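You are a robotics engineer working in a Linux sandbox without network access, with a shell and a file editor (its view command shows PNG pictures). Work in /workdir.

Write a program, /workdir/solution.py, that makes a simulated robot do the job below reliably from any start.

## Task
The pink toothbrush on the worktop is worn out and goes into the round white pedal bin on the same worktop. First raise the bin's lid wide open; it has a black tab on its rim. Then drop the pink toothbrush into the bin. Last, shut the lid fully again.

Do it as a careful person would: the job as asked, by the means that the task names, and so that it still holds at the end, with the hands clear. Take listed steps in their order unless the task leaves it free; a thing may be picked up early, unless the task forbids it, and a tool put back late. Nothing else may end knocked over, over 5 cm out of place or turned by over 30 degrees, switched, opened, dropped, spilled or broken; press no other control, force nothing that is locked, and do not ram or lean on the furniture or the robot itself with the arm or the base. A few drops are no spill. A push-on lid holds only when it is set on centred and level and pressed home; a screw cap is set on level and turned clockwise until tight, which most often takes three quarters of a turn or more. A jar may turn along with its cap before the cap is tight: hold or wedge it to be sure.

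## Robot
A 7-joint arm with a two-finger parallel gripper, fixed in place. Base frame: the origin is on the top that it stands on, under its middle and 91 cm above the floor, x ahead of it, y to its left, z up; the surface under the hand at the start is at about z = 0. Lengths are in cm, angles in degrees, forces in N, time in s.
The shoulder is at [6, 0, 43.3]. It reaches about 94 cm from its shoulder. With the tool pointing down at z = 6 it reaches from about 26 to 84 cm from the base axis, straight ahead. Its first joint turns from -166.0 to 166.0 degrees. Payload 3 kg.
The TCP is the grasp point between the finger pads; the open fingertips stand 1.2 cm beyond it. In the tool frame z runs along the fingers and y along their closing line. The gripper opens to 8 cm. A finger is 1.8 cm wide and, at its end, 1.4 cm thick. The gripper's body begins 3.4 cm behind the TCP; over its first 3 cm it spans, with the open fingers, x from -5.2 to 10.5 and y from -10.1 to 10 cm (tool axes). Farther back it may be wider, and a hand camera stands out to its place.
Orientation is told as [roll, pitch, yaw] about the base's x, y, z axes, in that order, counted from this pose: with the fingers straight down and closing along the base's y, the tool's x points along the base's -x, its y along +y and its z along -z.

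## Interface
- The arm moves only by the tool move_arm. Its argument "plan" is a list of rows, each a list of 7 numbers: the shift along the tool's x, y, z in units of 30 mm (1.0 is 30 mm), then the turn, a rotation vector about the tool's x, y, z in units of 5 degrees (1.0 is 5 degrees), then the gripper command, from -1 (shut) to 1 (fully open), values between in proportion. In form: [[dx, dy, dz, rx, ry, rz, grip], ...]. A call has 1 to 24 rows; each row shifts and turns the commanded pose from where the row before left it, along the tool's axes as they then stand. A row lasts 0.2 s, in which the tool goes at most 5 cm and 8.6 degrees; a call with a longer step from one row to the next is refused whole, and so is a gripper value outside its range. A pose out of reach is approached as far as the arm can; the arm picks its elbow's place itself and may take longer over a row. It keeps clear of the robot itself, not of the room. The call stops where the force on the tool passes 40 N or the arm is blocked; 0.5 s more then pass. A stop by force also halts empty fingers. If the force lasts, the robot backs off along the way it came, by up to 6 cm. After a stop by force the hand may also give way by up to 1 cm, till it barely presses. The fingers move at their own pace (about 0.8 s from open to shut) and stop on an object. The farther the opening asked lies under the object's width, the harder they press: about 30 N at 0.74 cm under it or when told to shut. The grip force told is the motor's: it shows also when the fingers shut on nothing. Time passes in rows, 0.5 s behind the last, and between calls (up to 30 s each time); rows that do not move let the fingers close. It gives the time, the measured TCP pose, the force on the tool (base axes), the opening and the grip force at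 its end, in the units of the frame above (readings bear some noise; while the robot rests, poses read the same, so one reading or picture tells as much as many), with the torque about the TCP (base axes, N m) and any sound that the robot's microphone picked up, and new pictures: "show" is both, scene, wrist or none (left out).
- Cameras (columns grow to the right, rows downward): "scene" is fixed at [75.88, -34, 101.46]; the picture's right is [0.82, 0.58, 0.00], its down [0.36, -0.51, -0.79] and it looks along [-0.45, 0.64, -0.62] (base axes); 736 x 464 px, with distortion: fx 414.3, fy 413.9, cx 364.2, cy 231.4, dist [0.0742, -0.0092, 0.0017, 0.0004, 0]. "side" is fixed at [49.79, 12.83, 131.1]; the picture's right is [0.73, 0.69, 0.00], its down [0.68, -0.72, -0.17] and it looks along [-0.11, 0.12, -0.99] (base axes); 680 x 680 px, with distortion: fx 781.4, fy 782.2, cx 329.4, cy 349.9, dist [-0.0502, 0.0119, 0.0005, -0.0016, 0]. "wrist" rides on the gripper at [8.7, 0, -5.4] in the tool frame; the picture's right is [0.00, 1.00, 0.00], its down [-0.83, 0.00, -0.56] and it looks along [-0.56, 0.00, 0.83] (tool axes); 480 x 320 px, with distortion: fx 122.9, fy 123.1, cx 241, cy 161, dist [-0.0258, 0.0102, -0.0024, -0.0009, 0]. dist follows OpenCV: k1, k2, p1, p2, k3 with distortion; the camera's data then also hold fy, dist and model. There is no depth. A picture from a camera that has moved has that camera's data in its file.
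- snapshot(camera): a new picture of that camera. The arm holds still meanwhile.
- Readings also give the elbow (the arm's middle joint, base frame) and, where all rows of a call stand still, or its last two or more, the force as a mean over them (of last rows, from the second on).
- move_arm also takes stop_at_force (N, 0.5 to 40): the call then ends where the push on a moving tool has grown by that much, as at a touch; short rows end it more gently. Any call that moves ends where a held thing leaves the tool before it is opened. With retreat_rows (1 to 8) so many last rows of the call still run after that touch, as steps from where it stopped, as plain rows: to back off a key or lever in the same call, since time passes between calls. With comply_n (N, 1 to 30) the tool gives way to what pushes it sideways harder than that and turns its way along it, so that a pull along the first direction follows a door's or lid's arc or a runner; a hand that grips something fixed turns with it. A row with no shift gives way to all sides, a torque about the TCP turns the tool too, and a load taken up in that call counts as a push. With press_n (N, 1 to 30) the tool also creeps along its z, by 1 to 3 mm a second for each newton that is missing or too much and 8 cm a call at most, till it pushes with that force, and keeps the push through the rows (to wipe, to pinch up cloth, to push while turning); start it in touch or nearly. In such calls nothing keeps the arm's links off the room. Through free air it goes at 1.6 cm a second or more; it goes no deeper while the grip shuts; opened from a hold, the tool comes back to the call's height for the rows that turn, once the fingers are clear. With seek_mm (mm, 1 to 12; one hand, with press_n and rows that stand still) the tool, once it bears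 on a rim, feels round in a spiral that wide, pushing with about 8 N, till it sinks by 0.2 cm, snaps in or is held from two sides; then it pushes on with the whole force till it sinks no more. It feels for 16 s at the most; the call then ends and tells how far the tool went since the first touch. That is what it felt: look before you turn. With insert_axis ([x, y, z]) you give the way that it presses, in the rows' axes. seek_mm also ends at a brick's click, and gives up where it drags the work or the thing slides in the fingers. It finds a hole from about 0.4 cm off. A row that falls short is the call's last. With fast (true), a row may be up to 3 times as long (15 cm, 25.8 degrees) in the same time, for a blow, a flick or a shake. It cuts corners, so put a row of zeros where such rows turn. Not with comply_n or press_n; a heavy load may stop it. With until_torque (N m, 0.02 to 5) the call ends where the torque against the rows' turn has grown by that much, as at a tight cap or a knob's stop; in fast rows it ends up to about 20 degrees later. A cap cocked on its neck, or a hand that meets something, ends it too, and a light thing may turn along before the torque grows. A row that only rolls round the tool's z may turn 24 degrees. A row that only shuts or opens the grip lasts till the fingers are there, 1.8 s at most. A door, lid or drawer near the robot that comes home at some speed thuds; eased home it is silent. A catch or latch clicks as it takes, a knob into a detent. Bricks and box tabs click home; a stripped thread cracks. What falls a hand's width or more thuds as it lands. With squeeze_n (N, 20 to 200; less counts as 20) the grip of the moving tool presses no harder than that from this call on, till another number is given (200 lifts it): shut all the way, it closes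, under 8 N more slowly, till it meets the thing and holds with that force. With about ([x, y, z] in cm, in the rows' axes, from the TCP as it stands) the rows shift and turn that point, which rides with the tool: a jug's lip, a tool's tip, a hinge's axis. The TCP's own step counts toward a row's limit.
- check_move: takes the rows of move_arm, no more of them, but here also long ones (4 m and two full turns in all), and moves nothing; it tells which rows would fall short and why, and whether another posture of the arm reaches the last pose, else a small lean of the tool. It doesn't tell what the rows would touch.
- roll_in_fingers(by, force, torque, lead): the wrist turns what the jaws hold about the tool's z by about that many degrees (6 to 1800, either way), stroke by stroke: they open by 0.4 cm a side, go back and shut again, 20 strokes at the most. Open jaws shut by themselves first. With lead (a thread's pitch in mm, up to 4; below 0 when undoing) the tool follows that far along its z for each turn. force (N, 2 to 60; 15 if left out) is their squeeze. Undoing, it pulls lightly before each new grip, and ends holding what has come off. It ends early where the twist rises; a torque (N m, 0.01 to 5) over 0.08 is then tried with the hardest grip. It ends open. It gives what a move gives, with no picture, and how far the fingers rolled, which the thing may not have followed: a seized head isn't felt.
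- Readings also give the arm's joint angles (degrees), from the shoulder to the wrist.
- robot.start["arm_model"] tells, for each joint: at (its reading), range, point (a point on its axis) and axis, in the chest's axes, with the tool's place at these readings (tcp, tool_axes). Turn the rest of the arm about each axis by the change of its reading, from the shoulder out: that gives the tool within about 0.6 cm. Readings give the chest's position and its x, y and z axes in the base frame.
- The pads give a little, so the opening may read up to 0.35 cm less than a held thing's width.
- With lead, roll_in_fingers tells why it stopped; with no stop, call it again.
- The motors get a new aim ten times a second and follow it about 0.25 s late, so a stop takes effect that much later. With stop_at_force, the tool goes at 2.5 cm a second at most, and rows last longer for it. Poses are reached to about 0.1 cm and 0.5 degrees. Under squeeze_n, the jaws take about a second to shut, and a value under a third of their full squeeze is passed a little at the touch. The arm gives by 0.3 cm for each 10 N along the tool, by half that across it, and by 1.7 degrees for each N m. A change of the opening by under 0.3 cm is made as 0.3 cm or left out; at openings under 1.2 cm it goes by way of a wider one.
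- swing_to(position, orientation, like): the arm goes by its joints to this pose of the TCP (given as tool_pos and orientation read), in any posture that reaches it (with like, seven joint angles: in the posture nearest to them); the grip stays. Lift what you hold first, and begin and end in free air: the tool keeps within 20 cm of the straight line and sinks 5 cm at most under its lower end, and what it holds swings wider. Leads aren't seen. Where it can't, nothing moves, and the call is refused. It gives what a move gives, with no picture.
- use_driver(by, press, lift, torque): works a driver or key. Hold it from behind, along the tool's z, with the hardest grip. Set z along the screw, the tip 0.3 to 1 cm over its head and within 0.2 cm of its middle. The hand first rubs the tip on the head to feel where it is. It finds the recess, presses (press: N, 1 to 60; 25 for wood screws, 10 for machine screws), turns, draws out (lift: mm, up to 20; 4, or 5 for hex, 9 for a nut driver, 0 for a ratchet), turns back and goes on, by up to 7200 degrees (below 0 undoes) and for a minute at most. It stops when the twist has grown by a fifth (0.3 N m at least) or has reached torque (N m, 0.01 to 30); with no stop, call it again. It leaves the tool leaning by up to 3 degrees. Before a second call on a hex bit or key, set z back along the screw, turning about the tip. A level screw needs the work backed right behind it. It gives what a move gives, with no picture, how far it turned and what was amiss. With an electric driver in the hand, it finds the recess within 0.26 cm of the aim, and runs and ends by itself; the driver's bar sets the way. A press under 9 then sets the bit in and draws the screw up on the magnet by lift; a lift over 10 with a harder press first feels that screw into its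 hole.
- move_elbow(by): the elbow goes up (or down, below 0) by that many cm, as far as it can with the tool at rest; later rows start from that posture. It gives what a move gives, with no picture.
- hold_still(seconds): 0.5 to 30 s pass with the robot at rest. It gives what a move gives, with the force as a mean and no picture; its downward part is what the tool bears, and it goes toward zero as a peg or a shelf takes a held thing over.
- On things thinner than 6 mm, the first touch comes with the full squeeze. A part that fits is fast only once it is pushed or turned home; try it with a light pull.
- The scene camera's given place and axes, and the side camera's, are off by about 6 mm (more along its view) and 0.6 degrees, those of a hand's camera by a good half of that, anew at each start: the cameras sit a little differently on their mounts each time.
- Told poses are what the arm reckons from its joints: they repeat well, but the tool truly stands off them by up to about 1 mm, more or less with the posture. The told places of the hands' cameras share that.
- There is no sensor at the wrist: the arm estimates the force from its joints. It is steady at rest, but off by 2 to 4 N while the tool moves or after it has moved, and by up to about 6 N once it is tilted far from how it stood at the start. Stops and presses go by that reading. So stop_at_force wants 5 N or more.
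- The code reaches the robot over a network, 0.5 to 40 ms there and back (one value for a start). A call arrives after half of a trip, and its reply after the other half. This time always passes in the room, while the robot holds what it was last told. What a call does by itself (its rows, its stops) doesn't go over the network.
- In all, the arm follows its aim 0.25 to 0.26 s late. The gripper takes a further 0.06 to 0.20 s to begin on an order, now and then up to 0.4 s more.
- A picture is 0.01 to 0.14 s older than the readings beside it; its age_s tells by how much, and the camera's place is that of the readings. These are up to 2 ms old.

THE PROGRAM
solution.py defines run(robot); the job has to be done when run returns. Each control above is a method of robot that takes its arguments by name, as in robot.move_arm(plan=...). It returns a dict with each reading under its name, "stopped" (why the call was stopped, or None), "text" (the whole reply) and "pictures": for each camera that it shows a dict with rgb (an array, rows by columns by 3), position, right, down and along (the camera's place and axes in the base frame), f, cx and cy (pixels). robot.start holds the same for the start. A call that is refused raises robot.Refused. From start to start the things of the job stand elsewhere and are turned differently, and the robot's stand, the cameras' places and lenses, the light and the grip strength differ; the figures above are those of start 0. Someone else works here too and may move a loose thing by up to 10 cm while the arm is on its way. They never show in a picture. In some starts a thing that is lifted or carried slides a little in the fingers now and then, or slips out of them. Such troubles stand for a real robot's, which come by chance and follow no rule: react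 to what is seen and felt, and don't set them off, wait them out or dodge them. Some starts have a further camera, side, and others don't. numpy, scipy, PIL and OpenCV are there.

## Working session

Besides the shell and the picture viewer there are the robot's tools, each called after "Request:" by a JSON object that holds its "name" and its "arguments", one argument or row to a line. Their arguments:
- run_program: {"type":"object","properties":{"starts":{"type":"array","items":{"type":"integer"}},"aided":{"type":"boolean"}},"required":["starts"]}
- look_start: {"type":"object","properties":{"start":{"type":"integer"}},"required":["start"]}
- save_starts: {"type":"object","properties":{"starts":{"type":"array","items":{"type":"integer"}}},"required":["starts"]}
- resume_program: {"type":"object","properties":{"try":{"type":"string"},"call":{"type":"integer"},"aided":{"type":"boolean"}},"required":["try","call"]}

Start 0 reads:
clock: 0.0
tool_pos: [35.47, 24.43, 72.28]
orientation: [0.0, 0.0, -0.1]
contact_force: [0.0, 0.0, 0.0]
torque: [0.0, 0.0, 0.0]
gripper_width: 8.0
gripper_force: 0.0
joint angles: [29.4, -24.9, 7.0, 100.3, 3.0, 104.4, 36.5]
elbow: [0.39, -2.01, 75.4]
chest position: [-0.0, -0.0, 43.3]
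chest axes: [[1.0, 0.0, 0.0], [0.0, 1.0, 0.0], [0.0, 0.0, 1.0]]
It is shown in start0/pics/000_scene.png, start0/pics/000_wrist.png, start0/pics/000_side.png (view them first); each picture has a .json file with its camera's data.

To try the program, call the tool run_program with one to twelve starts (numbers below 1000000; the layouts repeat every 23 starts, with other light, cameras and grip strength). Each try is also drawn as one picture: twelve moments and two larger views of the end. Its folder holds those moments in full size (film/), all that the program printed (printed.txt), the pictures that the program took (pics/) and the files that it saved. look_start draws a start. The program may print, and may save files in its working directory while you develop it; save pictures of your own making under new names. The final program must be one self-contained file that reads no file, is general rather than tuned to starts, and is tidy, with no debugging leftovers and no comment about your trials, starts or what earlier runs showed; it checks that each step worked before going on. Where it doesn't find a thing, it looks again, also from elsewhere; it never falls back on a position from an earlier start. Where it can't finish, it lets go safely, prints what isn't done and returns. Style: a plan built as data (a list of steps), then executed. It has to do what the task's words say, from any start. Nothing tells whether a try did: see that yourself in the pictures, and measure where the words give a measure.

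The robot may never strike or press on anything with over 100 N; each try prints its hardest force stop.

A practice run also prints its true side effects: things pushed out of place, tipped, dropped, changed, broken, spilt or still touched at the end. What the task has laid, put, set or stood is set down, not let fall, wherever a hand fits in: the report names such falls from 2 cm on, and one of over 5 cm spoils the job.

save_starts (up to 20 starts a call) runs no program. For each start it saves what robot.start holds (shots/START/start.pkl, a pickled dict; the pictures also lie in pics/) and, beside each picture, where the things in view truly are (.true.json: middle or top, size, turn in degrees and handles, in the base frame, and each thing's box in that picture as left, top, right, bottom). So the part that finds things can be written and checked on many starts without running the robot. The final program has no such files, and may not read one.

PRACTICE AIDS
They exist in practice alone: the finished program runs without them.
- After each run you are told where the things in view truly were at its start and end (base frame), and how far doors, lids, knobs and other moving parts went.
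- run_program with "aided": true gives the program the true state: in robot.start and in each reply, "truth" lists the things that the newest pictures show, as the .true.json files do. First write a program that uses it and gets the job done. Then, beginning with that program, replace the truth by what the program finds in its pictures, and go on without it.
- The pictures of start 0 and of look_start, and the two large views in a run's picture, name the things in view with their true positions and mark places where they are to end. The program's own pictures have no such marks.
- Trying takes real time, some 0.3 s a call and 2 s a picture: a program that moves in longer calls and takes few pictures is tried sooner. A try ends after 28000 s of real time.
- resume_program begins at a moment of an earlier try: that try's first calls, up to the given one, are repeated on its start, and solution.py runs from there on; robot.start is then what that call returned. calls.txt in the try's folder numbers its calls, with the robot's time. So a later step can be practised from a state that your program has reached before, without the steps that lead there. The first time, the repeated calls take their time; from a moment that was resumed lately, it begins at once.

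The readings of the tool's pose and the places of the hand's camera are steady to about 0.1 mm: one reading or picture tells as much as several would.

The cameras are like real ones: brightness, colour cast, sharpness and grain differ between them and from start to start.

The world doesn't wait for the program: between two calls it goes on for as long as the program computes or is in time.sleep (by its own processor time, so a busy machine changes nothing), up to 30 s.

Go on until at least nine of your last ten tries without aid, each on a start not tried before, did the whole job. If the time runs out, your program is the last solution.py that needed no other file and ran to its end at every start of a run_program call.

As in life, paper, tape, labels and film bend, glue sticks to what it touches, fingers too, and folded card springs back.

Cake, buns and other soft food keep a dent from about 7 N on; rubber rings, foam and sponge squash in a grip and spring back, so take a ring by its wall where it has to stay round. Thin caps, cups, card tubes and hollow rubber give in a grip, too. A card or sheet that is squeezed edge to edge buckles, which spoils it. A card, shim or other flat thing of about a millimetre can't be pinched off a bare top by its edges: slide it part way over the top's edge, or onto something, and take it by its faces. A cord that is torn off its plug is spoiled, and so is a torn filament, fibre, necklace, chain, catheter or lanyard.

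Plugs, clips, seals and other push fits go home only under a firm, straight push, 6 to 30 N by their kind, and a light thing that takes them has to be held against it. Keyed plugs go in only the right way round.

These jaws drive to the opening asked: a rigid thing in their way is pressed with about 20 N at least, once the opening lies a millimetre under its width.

```bash
cd /workdir; ls -laR . | head -50; cat start0/pics/*.json; nproc; python3 -c "import cv2, scipy, numpy; print(cv2.__version__, scipy.__version__, numpy.__version__)"
```

```text
.:
total 16
drwxr-xr-x  4 agent agent 4096 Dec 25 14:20 .
drwxr-xr-x 22 root  root  4096 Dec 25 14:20 ..
drwxr-xr-x  2 agent agent 4096 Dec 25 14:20 pics
drwxr-xr-x  3 agent agent 4096 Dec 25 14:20 start0

./pics:
total 8
drwxr-xr-x 2 agent agent 4096 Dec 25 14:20 .
drwxr-xr-x 4 agent agent 4096 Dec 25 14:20 ..

./start0:
total 12
drwxr-xr-x 3 agent agent 4096 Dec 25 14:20 .
drwxr-xr-x 4 agent agent 4096 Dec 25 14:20 ..
drwxr-xr-x 2 agent agent 4096 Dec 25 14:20 pics

./start0/pics:
total 1136
drwxr-xr-x 2 agent agent   4096 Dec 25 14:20 .
drwxr-xr-x 3 agent agent   4096 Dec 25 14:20 ..
-rw-r--r-- 1 agent agent    271 Jan  1  1970 000_scene.json
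-rw-r--r-- 1 agent agent 447033 Jan  1  1970 000_scene.png
-rw-r--r-- 1 agent agent    273 Jan  1  1970 000_side.json
-rw-r--r-- 1 agent agent 532450 Jan  1  1970 000_side.png
-rw-r--r-- 1 agent agent    269 Jan  1  1970 000_wrist.json
-rw-r--r-- 1 agent agent 157653 Jan  1  1970 000_wrist.png
{"position": [75.88, -34.0, 101.46], "right": [0.8171, 0.5765, 0.0], "down": [0.3565, -0.5053, -0.7859], "along": [-0.453, 0.6422, -0.6184], "f": 414.3, "cx": 364.2, "cy": 231.4, "fy": 413.9, "dist": [0.0742, -0.0092, 0.0017, 0.0004, 0], "model": "radial", "age_s": 0.14}{"position": [49.79, 12.83, 131.1], "right": [0.7265, 0.6871, 0.0], "down": [0.6775, -0.7163, -0.1671], "along": [-0.1148, 0.1214, -0.9859], "f": 781.4, "cx": 329.4, "cy": 349.9, "fy": 782.2, "dist": [-0.0502, 0.0119, 0.0005, -0.0016, 0], "model": "radial", "age_s": 0.111}{"position": [26.8, 24.5, 77.59], "right": [0.0026, 1.0, -0.0007], "down": [0.8264, -0.0017, 0.563], "along": [0.563, -0.002, -0.8264], "f": 122.9, "cx": 241.0, "cy": 161.0, "fy": 123.1, "dist": [-0.0258, 0.0102, -0.0024, -0.0009, 0], "model": "radial", "age_s": 0.123}2
4.12.0 1.16.1 2.3.5
```

View /workdir/start0/pics/000_scene.png

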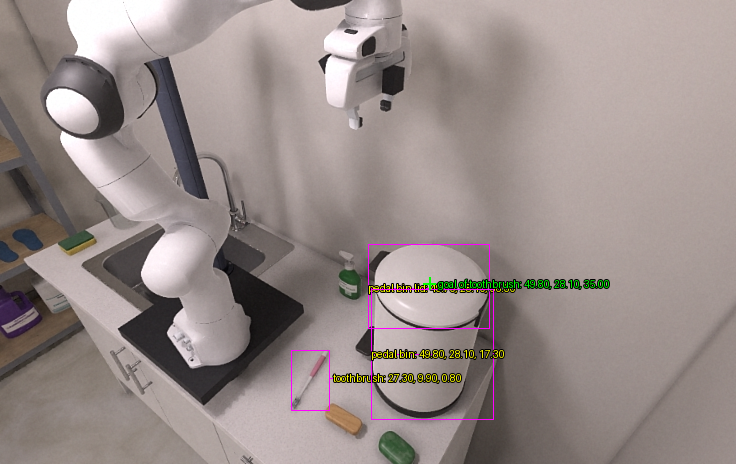

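View /workdir/start0/pics/000_wrist.png

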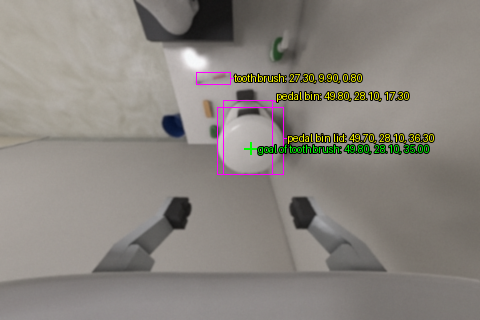

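View /workdir/start0/pics/000_side.png

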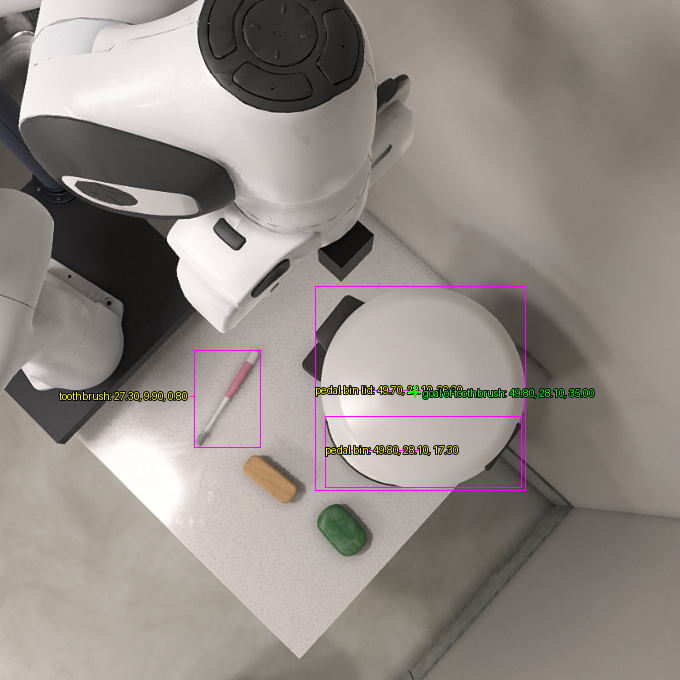

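Request:
{"name": "save_starts", "arguments": {
  "starts": [0,1,2,3,4,5,6,7,8,9,10,11,12,13,14,15,16,17,18,19]
}}

```text
shots/0: start.pkl, pics/000_scene.true.json, pics/000_wrist.true.json, pics/000_side.true.json
shots/1: start.pkl, pics/000_scene.true.json, pics/000_wrist.true.json, pics/000_side.true.json
shots/2: start.pkl, pics/000_scene.true.json, pics/000_wrist.true.json, pics/000_side.true.json
shots/3: start.pkl, pics/000_scene.true.json, pics/000_wrist.true.json, pics/000_side.true.json
shots/4: start.pkl, pics/000_scene.true.json, pics/000_wrist.true.json, pics/000_side.true.json
shots/5: start.pkl, pics/000_scene.true.json, pics/000_wrist.true.json, pics/000_side.true.json
shots/6: start.pkl, pics/000_scene.true.json, pics/000_wrist.true.json, pics/000_side.true.json
shots/7: start.pkl, pics/000_scene.true.json, pics/000_wrist.true.json, pics/000_side.true.json
shots/8: start.pkl, pics/000_scene.true.json, pics/000_wrist.true.json, pics/000_side.true.json
shots/9: start.pkl, pics/000_scene.true.json, pics/000_wrist.true.json, pics/000_side.true.json
shots/10: start.pkl, pics/000_scene.true.json, pics/000_wrist.true.json, pics/000_side.true.json
shots/11: start.pkl, pics/000_scene.true.json, pics/000_wrist.true.json, pics/000_side.true.json
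shots/12: start.pkl, pics/000_scene.true.json, pics/000_wrist.true.json, pics/000_side.true.json
shots/13: start.pkl, pics/000_scene.true.json, pics/000_wrist.true.json, pics/000_side.true.json
shots/14: start.pkl, pics/000_scene.true.json, pics/000_wrist.true.json, pics/000_side.true.json
shots/15: start.pkl, pics/000_scene.true.json, pics/000_wrist.true.json, pics/000_side.true.json
shots/16: start.pkl, pics/000_scene.true.json, pics/000_wrist.true.json, pics/000_side.true.json
shots/17: start.pkl, pics/000_scene.true.json, pics/000_wrist.true.json, pics/000_side.true.json
shots/18: start.pkl, pics/000_scene.true.json, pics/000_wrist.true.json, pics/000_side.true.json
shots/19: start.pkl, pics/000_scene.true.json, pics/000_wrist.true.json, pics/000_side.true.json
```

Request:
{"name": "save_starts", "arguments": {
  "starts": [20,21,22,23,24,25,26,27,28,29,30,31,32,33,34,35,36,37,38,39]
}}

```text
shots/20: start.pkl, pics/000_scene.true.json, pics/000_wrist.true.json, pics/000_side.true.json
shots/21: start.pkl, pics/000_scene.true.json, pics/000_wrist.true.json, pics/000_side.true.json
shots/22: start.pkl, pics/000_scene.true.json, pics/000_wrist.true.json, pics/000_side.true.json
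shots/23: start.pkl, pics/000_scene.true.json, pics/000_wrist.true.json, pics/000_side.true.json
shots/24: start.pkl, pics/000_scene.true.json, pics/000_wrist.true.json, pics/000_side.true.json
shots/25: start.pkl, pics/000_scene.true.json, pics/000_wrist.true.json, pics/000_side.true.json
shots/26: start.pkl, pics/000_scene.true.json, pics/000_wrist.true.json, pics/000_side.true.json
shots/27: start.pkl, pics/000_scene.true.json, pics/000_wrist.true.json, pics/000_side.true.json
shots/28: start.pkl, pics/000_scene.true.json, pics/000_wrist.true.json, pics/000_side.true.json
shots/29: start.pkl, pics/000_scene.true.json, pics/000_wrist.true.json, pics/000_side.true.json
shots/30: start.pkl, pics/000_scene.true.json, pics/000_wrist.true.json, pics/000_side.true.json
shots/31: start.pkl, pics/000_scene.true.json, pics/000_wrist.true.json, pics/000_side.true.json
shots/32: start.pkl, pics/000_scene.true.json, pics/000_wrist.true.json, pics/000_side.true.json
shots/33: start.pkl, pics/000_scene.true.json, pics/000_wrist.true.json, pics/000_side.true.json
shots/34: start.pkl, pics/000_scene.true.json, pics/000_wrist.true.json, pics/000_side.true.json
shots/35: start.pkl, pics/000_scene.true.json, pics/000_wrist.true.json, pics/000_side.true.json
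shots/36: start.pkl, pics/000_scene.true.json, pics/000_wrist.true.json, pics/000_side.true.json
shots/37: start.pkl, pics/000_scene.true.json, pics/000_wrist.true.json, pics/000_side.true.json
shots/38: start.pkl, pics/000_scene.true.json, pics/000_wrist.true.json, pics/000_side.true.json
shots/39: start.pkl, pics/000_scene.true.json, pics/000_wrist.true.json, pics/000_side.true.json
```

```bash
cd /workdir; ls -R shots/0; cat shots/0/pics/*.true.json; python3 -c "
import pickle
s=pickle.load(open('shots/0/start.pkl','rb'))
for k,v in s.items():
    if k=='pictures':
        for c,p in v.items(): print(c,{a:(b if a!='rgb' else b.shape) for a,b in p.items()})
    else: print(k,v)
"
```

```text
shots/0:
pics
start.pkl

shots/0/pics:
000_scene.json
000_scene.png
000_scene.true.json
000_side.json
000_side.png
000_side.true.json
000_wrist.json
000_wrist.png
000_wrist.true.json
{"time_s": 0.0, "things": [{"name": "pedal bin lid", "centre": [49.7, 28.1, 36.3], "handles": [[36.2, 26.9, 35.1]], "moves": "turns", "axis": [-0.09, 1.0, 0.0], "pivot": [62.2, 29.2, 34.9], "now": -0.0, "shut_open": [0.0, 94.0], "box": [368, 244, 489, 328]}, {"name": "toothbrush", "centre": [27.3, 9.9, 0.8], "size": [19.0, 1.5, 1.7], "yaw": -78.0, "tilt": 0, "foot_top_z": [0.0, 1.7], "handles": [[26.5, 13.6, 0.4]], "box": [291, 350, 329, 410]}, {"name": "pedal bin", "centre": [49.8, 28.1, 17.3], "size": [25.0, 25.0, 34.5], "yaw": -85.0, "tilt": 0, "foot_top_z": [0.0, 34.5], "box": [371, 289, 493, 419]}]}{"time_s": 0.0, "things": [{"name": "pedal bin lid", "centre": [49.7, 28.1, 36.3], "handles": [[36.2, 26.9, 35.1]], "moves": "turns", "axis": [-0.09, 1.0, 0.0], "pivot": [62.2, 29.2, 34.9], "now": -0.0, "shut_open": [0.0, 94.0], "box": [315, 286, 525, 490]}, {"name": "toothbrush", "centre": [27.3, 9.9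, 0.8], "size": [19.0, 1.5, 1.7], "yaw": -78.0, "tilt": 0, "foot_top_z": [0.0, 1.7], "handles": [[26.5, 13.6, 0.4]], "box": [194, 350, 260, 447]}, {"name": "pedal bin", "centre": [49.8, 28.1, 17.3], "size": [25.0, 25.0, 34.5], "yaw": -85.0, "tilt": 0, "foot_top_z": [0.0, 34.5], "box": [325, 416, 521, 487]}]}{"time_s": 0.0, "things": [{"name": "pedal bin lid", "centre": [49.7, 28.1, 36.3], "handles": [[36.2, 26.9, 35.1]], "moves": "turns", "axis": [-0.09, 1.0, 0.0], "pivot": [62.2, 29.2, 34.9], "now": -0.0, "shut_open": [0.0, 94.0], "box": [217, 107, 283, 174]}, {"name": "toothbrush", "centre": [27.3, 9.9, 0.8], "size": [19.0, 1.5, 1.7], "yaw": -78.0, "tilt": 0, "foot_top_z": [0.0, 1.7], "handles": [[26.5, 13.6, 0.4]], "box": [196, 72, 230, 84]}, {"name": "pedal bin", "centre": [49.8, 28.1, 17.3], "size": [25.0, 25.0, 34.5], "yaw": -85.0, "tilt": 0, "foot_top_z": [0.0, 34.5], "box": [223, 100, 272, 174]}]}stopped None
text clock: 0.0
tool_pos: [35.47, 24.43, 72.28]
orientation: [0.0, 0.0, -0.1]
contact_force: [0.0, 0.0, 0.0]
torque: [0.0, 0.0, 0.0]
gripper_width: 8.0
gripper_force: 0.0
joint angles: [29.4, -24.9, 7.0, 100.3, 3.0, 104.4, 36.5]
elbow: [0.39, -2.01, 75.4]
chest position: [-0.0, -0.0, 43.3]
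chest axes: [[1.0, 0.0, 0.0], [0.0, 1.0, 0.0], [0.0, 0.0, 1.0]]
clock 0.0
tool_pos [35.47, 24.43, 72.28]
orientation [0.0, 0.0, -0.1]
contact_force [0.0, 0.0, 0.0]
torque [0.0, 0.0, 0.0]
gripper_width 8.0
gripper_force 0.0
joint angles [29.4, -24.9, 7.0, 100.3, 3.0, 104.4, 36.5]
elbow [0.39, -2.01, 75.4]
chest position [-0.0, -0.0, 43.3]
chest axes [[1.0, 0.0, 0.0], [0.0, 1.0, 0.0], [0.0, 0.0, 1.0]]
scene {'position': array([ 75.88, -34.  , 101.46]), 'right': array([0.8171, 0.5765, 0.    ]), 'down': array([ 0.3565, -0.5053, -0.7859]), 'along': array([-0.453 ,  0.6422, -0.6184]), 'f': 414.3, 'cx': 364.2, 'cy': 231.4, 'fy': 413.9, 'dist': array([ 0.0742, -0.0092,  0.0017,  0.0004,  0.    ]), 'model': 'radial', 'age_s': 0.14, 'rgb': (464, 736, 3)}
wrist {'position': array([26.8 , 24.5 , 77.59]), 'right': array([ 2.6e-03,  1.0e+00, -7.0e-04]), 'down': array([ 0.8264, -0.0017,  0.563 ]), 'along': array([ 0.563 , -0.002 , -0.8264]), 'f': 122.9, 'cx': 241.0, 'cy': 161.0, 'fy': 123.1, 'dist': array([-0.0258,  0.0102, -0.0024, -0.0009,  0.    ]), 'model': 'radial', 'age_s': 0.123, 'rgb': (320, 480, 3)}
side {'position': array([ 49.79,  12.83, 131.1 ]), 'right': array([0.7265, 0.6871, 0.    ]), 'down': array([ 0.6775, -0.7163, -0.1671]), 'along': array([-0.1148,  0.1214, -0.9859]), 'f': 781.4, 'cx': 329.4, 'cy': 349.9, 'fy': 782.2, 'dist': array([-0.0502,  0.0119,  0.0005, -0.0016,  0.    ]), 'model': 'radial', 'age_s': 0.111, 'rgb': (680, 680, 3)}
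arm_model {'at': [29.37, -24.92, 6.97, 100.3, 3.02, 104.44, 36.52], 'range': [[-164.0, 164.0], [-99.0, 99.0], [-164.0, 164.0], [6.0, 174.0], [-164.0, 164.0], [-33.0, 179.0], [-209.0, 119.0]], 'point': [[6.0, 0.0, 0.0], [6.0, 0.0, 0.0], [-5.6, -6.53, 28.66], [0.38, -2.01, 32.11], [28.38, 19.21, 49.66], [28.38, 19.21, 49.66], [35.46, 24.44, 38.97]], 'axis': [[0.0, 0.0, 1.0], [-0.4905, 0.8714, 0.0], [-0.3671, -0.2066, 0.9069], [-0.5828, 0.811, -0.0512], [0.7789, 0.5755, 0.2493], [-0.5942, 0.8043, -0.0002], [0.0002, -0.0002, -1.0]], 'slides': [False, False, False, False, False, False, False], 'tcp': [35.46, 24.44, 28.96], 'tool_axes': [[-1.0, 0.0011, -0.0002], [0.0011, 1.0, -0.0002], [0.0002, -0.0002, -1.0]]}
```

```bash
cd /workdir; cat > tab.py <<'E'
import pickle,json,glob,numpy as np
for i in range(40):
    s=pickle.load(open(f'shots/{i}/start.pkl','rb'))
    T={}
    for f in glob.glob(f'shots/{i}/pics/*.true.json'):
        for t in json.load(open(f))['things']: T[t['name']]=t
    l=T.get('pedal bin lid');b=T.get('pedal bin');t=T.get('toothbrush')
    print(i,list(s['pictures']),s['tool_pos'],s['orientation'],'scene',s['pictures']['scene']['position'], [k for k in T if k not in('pedal bin lid','pedal bin','toothbrush')])
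    print('    bin',b['centre'],b['size'],b['yaw'],'lid',l['centre'],l['handles'],l['pivot'],l['shut_open'],l['now'])
    print('    tb',t and (t['centre'],t['size'],t['yaw'],t['handles'],t['foot_top_z']))
E
python3 tab.py
```

```text
0 ['scene', 'wrist', 'side'] [35.47, 24.43, 72.28] [0.0, 0.0, -0.1] scene [ 75.88 -34.   101.46] []
    bin [49.8, 28.1, 17.3] [25.0, 25.0, 34.5] -85.0 lid [49.7, 28.1, 36.3] [[36.2, 26.9, 35.1]] [62.2, 29.2, 34.9] [0.0, 94.0] -0.0
    tb ([27.3, 9.9, 0.8], [19.0, 1.5, 1.7], -78.0, [[26.5, 13.6, 0.4]], [0.0, 1.7])
1 ['scene', 'wrist', 'side'] [32.35, -19.04, 73.74] [-0.1, -0.1, 0.0] scene [ 12.97 -91.57 131.61] []
    bin [58.4, -16.4, 17.3] [25.0, 25.0, 34.5] -161.0 lid [58.4, -16.3, 36.3] [[54.0, -3.4, 35.1]] [62.4, -28.3, 34.9] [0.0, 94.0] -0.0
    tb ([33.2, -2.0, 0.8], [19.0, 1.5, 1.7], 76.0, [[32.4, -5.7, 0.4]], [0.0, 1.7])
2 ['scene', 'wrist', 'side'] [0.22, -39.96, 73.22] [-0.1, -0.1, -0.3] scene [-29.92 -72.98 108.06] []
    bin [33.6, -48.9, 17.3] [25.0, 25.0, 34.5] 135.0 lid [33.7, -48.8, 36.3] [[43.3, -39.3, 35.1]] [24.7, -57.7, 34.9] [0.0, 94.0] -0.0
    tb ([11.6, -19.1, 0.8], [19.0, 1.5, 1.7], 168.0, [[15.3, -19.9, 0.4]], [0.0, 1.7])
3 ['scene', 'wrist', 'side'] [34.28, -22.56, 79.59] [0.0, 0.0, 0.0] scene [ 54.82 -65.78 118.24] []
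    bin [53.1, -19.2, 17.3] [25.0, 25.0, 34.5] -64.0 lid [53.0, -19.2, 36.3] [[40.8, -25.2, 35.1]] [64.3, -13.7, 34.9] [0.0, 94.0] -0.0
    tb ([16.6, -16.1, 0.8], [19.0, 1.5, 1.7], 163.0, [[20.2, -17.2, 0.4]], [0.0, 1.7])
4 ['scene', 'wrist', 'side'] [16.89, -44.44, 72.66] [0.0, 0.0, -0.1] scene [ 63.92 -58.02 116.88] []
    bin [47.4, -17.4, 17.3] [25.0, 25.0, 34.5] -46.0 lid [47.3, -17.5, 36.3] [[37.5, -26.9, 35.1]] [56.4, -8.7, 34.9] [0.0, 94.0] -0.0
    tb ([4.7, -26.0, 0.8], [19.0, 1.5, 1.7], 73.0, [[3.6, -29.7, 0.4]], [0.0, 1.7])
5 ['scene', 'wrist', 'side'] [33.24, -4.95, 77.9] [0.0, 0.0, 0.0] scene [  5.44 -88.65 102.26] []
    bin [39.3, -18.8, 17.3] [25.0, 25.0, 34.5] 67.0 lid [39.4, -18.9, 36.3] [[51.9, -24.3, 35.1]] [27.8, -13.9, 34.9] [0.0, 94.0] -0.0
    tb ([1.6, -26.4, 0.8], [19.0, 1.5, 1.7], 29.0, [[-1.7, -28.2, 0.4]], [0.0, 1.7])
6 ['scene', 'wrist', 'side'] [43.3, 18.83, 77.99] [0.0, 0.0, 0.0] scene [ 78.68 -10.43 119.74] []
    bin [42.1, 19.7, 17.3] [25.0, 25.0, 34.5] -88.0 lid [42.0, 19.7, 36.3] [[28.4, 19.3, 35.1]] [54.6, 20.1, 34.9] [0.0, 94.0] -0.0
    tb ([13.0, -21.6, 0.8], [19.0, 1.5, 1.7], -15.0, [[9.3, -20.6, 0.4]], [0.0, 1.7])
7 ['scene', 'wrist', 'side'] [-2.45, -33.5, 81.77] [0.0, 0.0, 0.0] scene [-56.23 -63.55 140.56] []
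    bin [17.1, -46.1, 17.3] [25.0, 25.0, 34.5] -67.0 lid [17.0, -46.1, 36.3] [[4.5, -51.5, 35.1]] [28.6, -41.2, 34.9] [0.0, 94.0] -0.0
    tb ([4.3, -25.9, 0.8], [19.0, 1.5, 1.7], -178.0, [[8.1, -25.7, 0.4]], [0.0, 1.7])
8 ['scene', 'wrist', 'side'] [38.58, -14.01, 75.95] [0.0, 0.0, 0.0] scene [-48.12 -71.19  91.98] []
    bin [36.8, -47.6, 17.3] [25.0, 25.0, 34.5] -25.0 lid [36.8, -47.7, 36.3] [[31.0, -60.0, 35.1]] [42.1, -36.3, 34.9] [0.0, 94.0] -0.0
    tb ([10.3, -18.4, 0.8], [19.0, 1.5, 1.7], 98.0, [[10.9, -22.2, 0.4]], [0.0, 1.7])
9 ['scene', 'wrist', 'side'] [47.16, -11.36, 75.36] [0.0, 0.0, 0.0] scene [-15.98 -78.83  93.75] []
    bin [58.6, -16.6, 17.3] [25.0, 25.0, 34.5] -61.0 lid [58.5, -16.7, 36.3] [[46.6, -23.2, 35.1]] [69.6, -10.6, 34.9] [0.0, 94.0] -0.0
    tb ([20.9, -35.7, 0.8], [19.0, 1.5, 1.7], -82.0, [[20.3, -32.0, 0.4]], [0.0, 1.7])
10 ['scene', 'wrist', 'side'] [6.98, 32.87, 82.01] [0.0, 0.0, 0.0] scene [ 63.51 -86.03 114.04] []
    bin [32.3, 37.8, 17.3] [25.0, 25.0, 34.5] -156.0 lid [32.3, 37.9, 36.3] [[26.7, 50.3, 35.1]] [37.5, 26.4, 34.9] [0.0, 94.0] -0.0
    tb ([24.6, -8.6, 0.8], [19.0, 1.5, 1.7], -151.0, [[27.9, -6.8, 0.4]], [0.0, 1.7])
11 ['scene', 'wrist', 'side'] [40.86, 3.67, 78.59] [0.1, 0.0, 0.0] scene [-46.22 -59.36  88.76] []
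    bin [47.0, -25.0, 17.3] [25.0, 25.0, 34.5] -154.0 lid [47.0, -24.9, 36.3] [[41.0, -12.7, 35.1]] [52.5, -36.2, 34.9] [0.0, 94.0] -0.0
    tb ([7.6, -32.8, 0.8], [19.0, 1.5, 1.7], 141.0, [[10.6, -35.2, 0.4]], [0.0, 1.7])
12 ['scene', 'wrist', 'side'] [21.45, -32.41, 80.47] [0.0, 0.0, 0.0] scene [ 31.79 -78.15 109.59] []
    bin [47.6, -8.3, 17.3] [25.0, 25.0, 34.5] -102.0 lid [47.5, -8.3, 36.3] [[34.2, -5.3, 35.1]] [59.8, -11.0, 34.9] [0.0, 94.0] -0.0
    tb ([27.2, -33.2, 0.8], [19.0, 1.5, 1.7], 128.0, [[29.6, -36.2, 0.4]], [0.0, 1.7])
13 ['scene', 'wrist', 'side'] [33.95, 1.49, 66.63] [0.0, 0.0, 0.0] scene [-17.72 -59.13 119.43] []
    bin [46.2, -20.7, 17.3] [25.0, 25.0, 34.5] -178.0 lid [46.2, -20.6, 36.3] [[45.6, -7.0, 35.1]] [46.7, -33.2, 34.9] [0.0, 94.0] -0.0
    tb ([2.4, -28.7, 0.8], [19.0, 1.5, 1.7], -123.0, [[4.5, -25.5, 0.4]], [0.0, 1.7])
14 ['scene', 'wrist', 'side'] [23.75, -23.78, 82.86] [0.0, 0.0, 0.0] scene [   0.9  -107.08  132.28] []
    bin [49.4, -19.9, 17.3] [25.0, 25.0, 34.5] -147.0 lid [49.4, -19.8, 36.3] [[41.9, -8.4, 35.1]] [56.2, -30.4, 34.9] [0.0, 94.0] -0.0
    tb ([10.5, -28.7, 0.8], [19.0, 1.5, 1.7], -6.0, [[6.7, -28.3, 0.4]], [0.0, 1.7])
15 ['scene', 'wrist', 'side'] [26.53, -41.34, 74.92] [0.1, 0.0, 0.0] scene [ 12.91 -91.8  103.28] []
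    bin [38.5, -35.0, 17.3] [25.0, 25.0, 34.5] -142.0 lid [38.5, -34.9, 36.3] [[30.1, -24.2, 35.1]] [46.3, -44.8, 34.9] [0.0, 94.0] -0.0
    tb ([2.3, -23.3, 0.8], [19.0, 1.5, 1.7], -72.0, [[1.2, -19.7, 0.4]], [0.0, 1.7])
16 ['scene', 'wrist', 'side'] [36.41, -18.81, 78.89] [-0.1, 0.0, -0.1] scene [ 41.94 -67.57 118.77] []
    bin [41.4, -25.5, 17.3] [25.0, 25.0, 34.5] -44.0 lid [41.3, -25.6, 36.3] [[31.9, -35.4, 35.1]] [50.0, -16.5, 34.9] [0.0, 94.0] -0.0
    tb ([-0.8, -22.6, 0.8], [19.0, 1.5, 1.7], 156.0, [[2.7, -24.1, 0.4]], [0.0, 1.7])
17 ['scene', 'wrist', 'side'] [21.2, -35.14, 77.51] [0.0, 0.1, 0.0] scene [ 35.8  -86.92 101.93] []
    bin [42.5, -22.3, 17.3] [25.0, 25.0, 34.5] -40.0 lid [42.4, -22.4, 36.3] [[33.6, -32.7, 35.1]] [50.6, -12.7, 34.9] [0.0, 94.0] -0.0
    tb ([4.2, -24.5, 0.8], [19.0, 1.5, 1.7], -177.0, [[8.0, -24.3, 0.4]], [0.0, 1.7])
18 ['scene', 'wrist', 'side'] [33.55, 1.53, 77.37] [0.0, -0.1, 0.0] scene [-35.62 -29.19 117.13] []
    bin [38.2, -17.0, 17.3] [25.0, 25.0, 34.5] -47.0 lid [38.1, -17.1, 36.3] [[28.1, -26.3, 35.1]] [47.4, -8.5, 34.9] [0.0, 94.0] -0.0
    tb ([19.2, -46.2, 0.8], [19.0, 1.5, 1.7], 159.0, [[22.7, -47.5, 0.4]], [0.0, 1.7])
19 ['scene', 'wrist', 'side'] [39.8, -24.8, 74.3] [0.0, 0.1, -0.2] scene [ 61.49 -55.03 116.6 ] []
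    bin [54.8, -10.3, 17.3] [25.0, 25.0, 34.5] -91.0 lid [54.7, -10.3, 36.3] [[41.1, -10.0, 35.1]] [67.3, -10.5, 34.9] [0.0, 94.0] -0.0
    tb ([28.9, 1.6, 0.8], [19.0, 1.5, 1.7], 96.0, [[29.3, -2.2, 0.4]], [0.0, 1.7])
20 ['scene', 'wrist', 'side'] [25.06, -32.51, 80.54] [-0.1, -0.1, 0.0] scene [-42.75 -76.9   92.58] []
    bin [29.5, -48.0, 17.3] [25.0, 25.0, 34.5] -114.0 lid [29.4, -48.0, 36.3] [[17.0, -42.5, 35.1]] [40.9, -53.0, 34.9] [0.0, 94.0] -0.0
    tb ([7.2, -22.1, 0.8], [19.0, 1.5, 1.7], 10.0, [[3.5, -22.8, 0.4]], [0.0, 1.7])
21 ['scene', 'wrist', 'side'] [40.8, -16.35, 77.14] [0.0, 0.0, 0.1] scene [ 68.02 -54.54 108.32] []
    bin [48.8, 17.0, 17.3] [25.0, 25.0, 34.5] 12.0 lid [48.8, 16.9, 36.3] [[51.7, 3.6, 35.1]] [46.1, 29.2, 34.9] [0.0, 94.0] -0.0
    tb ([0.8, -20.8, 0.8], [19.0, 1.5, 1.7], 45.0, [[-1.9, -23.5, 0.4]], [0.0, 1.7])
22 ['scene', 'wrist', 'side'] [7.4, -32.78, 81.84] [0.0, 0.0, -0.1] scene [-16.03 -87.63 105.99] []
    bin [35.2, -51.7, 17.3] [25.0, 25.0, 34.5] -71.0 lid [35.1, -51.7, 36.3] [[22.2, -56.1, 35.1]] [47.0, -47.7, 34.9] [0.0, 94.0] -0.0
    tb ([12.1, -21.8, 0.8], [19.0, 1.5, 1.7], -169.0, [[15.8, -21.1, 0.4]], [0.0, 1.7])
23 ['scene', 'wrist', 'side'] [47.5, 9.81, 77.27] [0.0, 0.0, 0.1] scene [ 81.56 -27.74 102.59] []
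    bin [49.8, 28.1, 17.3] [25.0, 25.0, 34.5] -85.0 lid [49.7, 28.1, 36.3] [[36.1, 26.9, 35.1]] [62.2, 29.3, 34.9] [0.0, 94.0] -0.0
    tb ([27.3, 9.9, 0.8], [19.0, 1.5, 1.7], -78.0, [[26.5, 13.6, 0.4]], [0.0, 1.7])
24 ['scene', 'wrist', 'side'] [48.49, 2.09, 72.53] [0.0, 0.1, -0.1] scene [ 32.79 -74.04 104.34] []
    bin [58.4, -16.4, 17.3] [25.0, 25.0, 34.5] -161.0 lid [58.4, -16.3, 36.3] [[54.0, -3.4, 35.1]] [62.4, -28.3, 34.9] [0.0, 94.0] -0.0
    tb ([33.2, -2.0, 0.8], [19.0, 1.5, 1.7], 76.0, [[32.4, -5.7, 0.4]], [0.0, 1.7])
25 ['scene', 'wrist', 'side'] [8.77, -42.04, 74.19] [-0.1, 0.0, -0.1] scene [ 10.88 -85.56 119.36] []
    bin [33.6, -48.9, 17.3] [25.0, 25.0, 34.5] 135.0 lid [33.7, -48.8, 36.3] [[43.3, -39.3, 35.1]] [24.7, -57.7, 34.9] [0.0, 94.0] -0.0
    tb ([11.6, -19.1, 0.8], [19.0, 1.5, 1.7], 168.0, [[15.3, -19.9, 0.4]], [0.0, 1.7])
26 ['scene', 'wrist', 'side'] [33.78, -23.32, 79.9] [0.0, 0.0, 0.0] scene [ 20.77 -79.83 107.35] []
    bin [53.1, -19.2, 17.3] [25.0, 25.0, 34.5] -64.0 lid [53.0, -19.2, 36.3] [[40.8, -25.2, 35.1]] [64.3, -13.7, 34.9] [0.0, 94.0] -0.0
    tb ([16.6, -16.1, 0.8], [19.0, 1.5, 1.7], 163.0, [[20.2, -17.2, 0.4]], [0.0, 1.7])
27 ['scene', 'wrist', 'side'] [11.9, -39.31, 78.29] [0.0, 0.0, 0.0] scene [-17.34 -81.77  96.8 ] []
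    bin [47.4, -17.4, 17.3] [25.0, 25.0, 34.5] -46.0 lid [47.3, -17.5, 36.3] [[37.5, -26.9, 35.1]] [56.4, -8.8, 34.9] [0.0, 94.0] -0.0
    tb ([4.7, -26.0, 0.8], [19.0, 1.5, 1.7], 73.0, [[3.6, -29.7, 0.4]], [0.0, 1.7])
28 ['scene', 'wrist', 'side'] [49.53, -27.15, 66.67] [0.0, 0.0, 0.0] scene [ -2.97 -76.25 112.32] []
    bin [39.3, -18.8, 17.3] [25.0, 25.0, 34.5] 67.0 lid [39.4, -18.9, 36.3] [[51.9, -24.3, 35.1]] [27.8, -13.8, 34.9] [0.0, 94.0] -0.0
    tb ([1.6, -26.4, 0.8], [19.0, 1.5, 1.7], 29.0, [[-1.7, -28.3, 0.4]], [0.0, 1.7])
29 ['scene', 'wrist', 'side'] [56.69, -7.94, 66.62] [0.0, 0.0, 0.0] scene [ 26.48 -59.13 118.  ] []
    bin [42.1, 19.7, 17.3] [25.0, 25.0, 34.5] -88.0 lid [42.0, 19.7, 36.3] [[28.4, 19.3, 35.1]] [54.6, 20.0, 34.9] [0.0, 94.0] -0.0
    tb ([13.0, -21.6, 0.8], [19.0, 1.5, 1.7], -15.0, [[9.3, -20.6, 0.4]], [0.0, 1.7])
30 ['scene', 'wrist', 'side'] [-9.9, -32.16, 80.7] [0.0, 0.0, 0.0] scene [-30.16 -86.59  98.67] []
    bin [17.1, -46.1, 17.3] [25.0, 25.0, 34.5] -67.0 lid [17.0, -46.1, 36.3] [[4.5, -51.5, 35.1]] [28.6, -41.2, 34.9] [0.0, 94.0] -0.0
    tb ([4.3, -25.9, 0.8], [19.0, 1.5, 1.7], -178.0, [[8.1, -25.7, 0.4]], [0.0, 1.7])
31 ['scene', 'wrist', 'side'] [4.11, -38.56, 80.14] [0.0, 0.0, 0.0] scene [ 11.88 -85.54 121.92] []
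    bin [36.8, -47.6, 17.3] [25.0, 25.0, 34.5] -25.0 lid [36.8, -47.7, 36.3] [[31.0, -60.0, 35.1]] [42.1, -36.3, 34.9] [0.0, 94.0] -0.0
    tb ([10.3, -18.4, 0.8], [19.0, 1.5, 1.7], 98.0, [[10.9, -22.2, 0.4]], [0.0, 1.7])
32 ['scene', 'wrist', 'side'] [40.5, 6.31, 77.24] [0.0, 0.0, 0.2] scene [  3.09 -64.28 119.07] []
    bin [58.6, -16.6, 17.3] [25.0, 25.0, 34.5] -61.0 lid [58.5, -16.7, 36.3] [[46.6, -23.2, 35.1]] [69.6, -10.6, 34.9] [0.0, 94.0] -0.0
    tb ([20.9, -35.7, 0.8], [19.0, 1.5, 1.7], -82.0, [[20.3, -32.0, 0.4]], [0.0, 1.7])
33 ['scene', 'wrist', 'side'] [28.85, 29.25, 78.87] [0.0, 0.0, -0.1] scene [ 77.25  35.7  119.2 ] []
    bin [32.3, 37.8, 17.3] [25.0, 25.0, 34.5] -156.0 lid [32.3, 37.9, 36.3] [[26.7, 50.3, 35.1]] [37.5, 26.4, 34.9] [0.0, 94.0] -0.0
    tb ([24.6, -8.6, 0.8], [19.0, 1.5, 1.7], -151.0, [[27.9, -6.8, 0.4]], [0.0, 1.7])
34 ['scene', 'wrist', 'side'] [33.17, 5.49, 75.66] [0.1, -0.1, -0.1] scene [-14.81 -80.8  104.21] []
    bin [47.0, -25.0, 17.3] [25.0, 25.0, 34.5] -154.0 lid [47.0, -24.9, 36.3] [[41.0, -12.7, 35.1]] [52.5, -36.2, 34.9] [0.0, 94.0] -0.0
    tb ([7.6, -32.8, 0.8], [19.0, 1.5, 1.7], 141.0, [[10.6, -35.2, 0.4]], [0.0, 1.7])
35 ['scene', 'wrist', 'side'] [43.36, 5.64, 73.77] [0.0, 0.0, 0.0] scene [-17.58 -47.98 114.24] []
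    bin [47.6, -8.3, 17.3] [25.0, 25.0, 34.5] -103.0 lid [47.5, -8.3, 36.3] [[34.2, -5.3, 35.1]] [59.8, -11.0, 34.9] [0.0, 94.0] -0.0
    tb ([27.2, -33.2, 0.8], [19.0, 1.5, 1.7], 128.0, [[29.5, -36.2, 0.4]], [0.0, 1.7])
36 ['scene', 'wrist', 'side'] [25.57, -31.53, 73.89] [0.0, 0.1, 0.0] scene [ 31.04 -90.22 107.75] []
    bin [46.2, -20.7, 17.3] [25.0, 25.0, 34.5] -178.0 lid [46.2, -20.6, 36.3] [[45.6, -7.0, 35.1]] [46.7, -33.2, 34.9] [0.0, 94.0] -0.0
    tb ([2.4, -28.7, 0.8], [19.0, 1.5, 1.7], -123.0, [[4.5, -25.5, 0.4]], [0.0, 1.7])
37 ['scene', 'wrist', 'side'] [28.82, -17.32, 82.65] [0.0, 0.0, 0.0] scene [ 28.12 -87.31 106.9 ] []
    bin [49.4, -19.9, 17.3] [25.0, 25.0, 34.5] -147.0 lid [49.4, -19.8, 36.3] [[41.9, -8.4, 35.1]] [56.3, -30.3, 34.9] [0.0, 94.0] -0.0
    tb ([10.5, -28.7, 0.8], [19.0, 1.5, 1.7], -6.0, [[6.7, -28.3, 0.4]], [0.0, 1.7])
38 ['scene', 'wrist', 'side'] [2.31, -40.99, 78.85] [0.0, 0.0, 0.1] scene [ 64.88 -52.34 117.46] []
    bin [38.5, -35.0, 17.3] [25.0, 25.0, 34.5] -142.0 lid [38.5, -34.9, 36.3] [[30.1, -24.2, 35.1]] [46.3, -44.8, 34.9] [0.0, 94.0] -0.0
    tb ([2.3, -23.3, 0.8], [19.0, 1.5, 1.7], -72.0, [[1.2, -19.7, 0.4]], [0.0, 1.7])
39 ['scene', 'wrist', 'side'] [32.19, -33.37, 77.22] [-0.1, 0.0, 0.0] scene [-24.69 -95.32 135.35] []
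    bin [41.4, -25.5, 17.3] [25.0, 25.0, 34.5] -44.0 lid [41.3, -25.6, 36.3] [[31.9, -35.4, 35.1]] [50.0, -16.5, 34.9] [0.0, 94.0] -0.0
    tb ([-0.8, -22.6, 0.8], [19.0, 1.5, 1.7], 156.0, [[2.7, -24.1, 0.4]], [0.0, 1.7])
```

```bash
cd /workdir; cat > mont.py <<'E'
import pickle,cv2,numpy as np,sys
def mont(ims,cols):
    h=max(i.shape[0] for i in ims);w=max(i.shape[1] for i in ims)
    rows=(len(ims)+cols-1)//cols
    M=np.zeros((rows*h,cols*w,3),np.uint8)
    for k,i in enumerate(ims): M[k//cols*h:k//cols*h+i.shape[0],k%cols*w:k%cols*w+i.shape[1]]=i
    return M
if __name__=='__main__':
  for g in range(4):
    ims=[]
    for i in range(g*6,g*6+6):
        s=pickle.load(open(f'shots/{i}/start.pkl','rb'))
        im=s['pictures']['scene']['rgb'][:,:,::-1].copy()
        cv2.putText(im,str(i),(10,30),0,1,(0,0,255),2)
        ims.append(im)
    cv2.imwrite(f'/tmp/m{g}.png',mont(ims,2))
E
python3 mont.py
```

```text
(no output)
```

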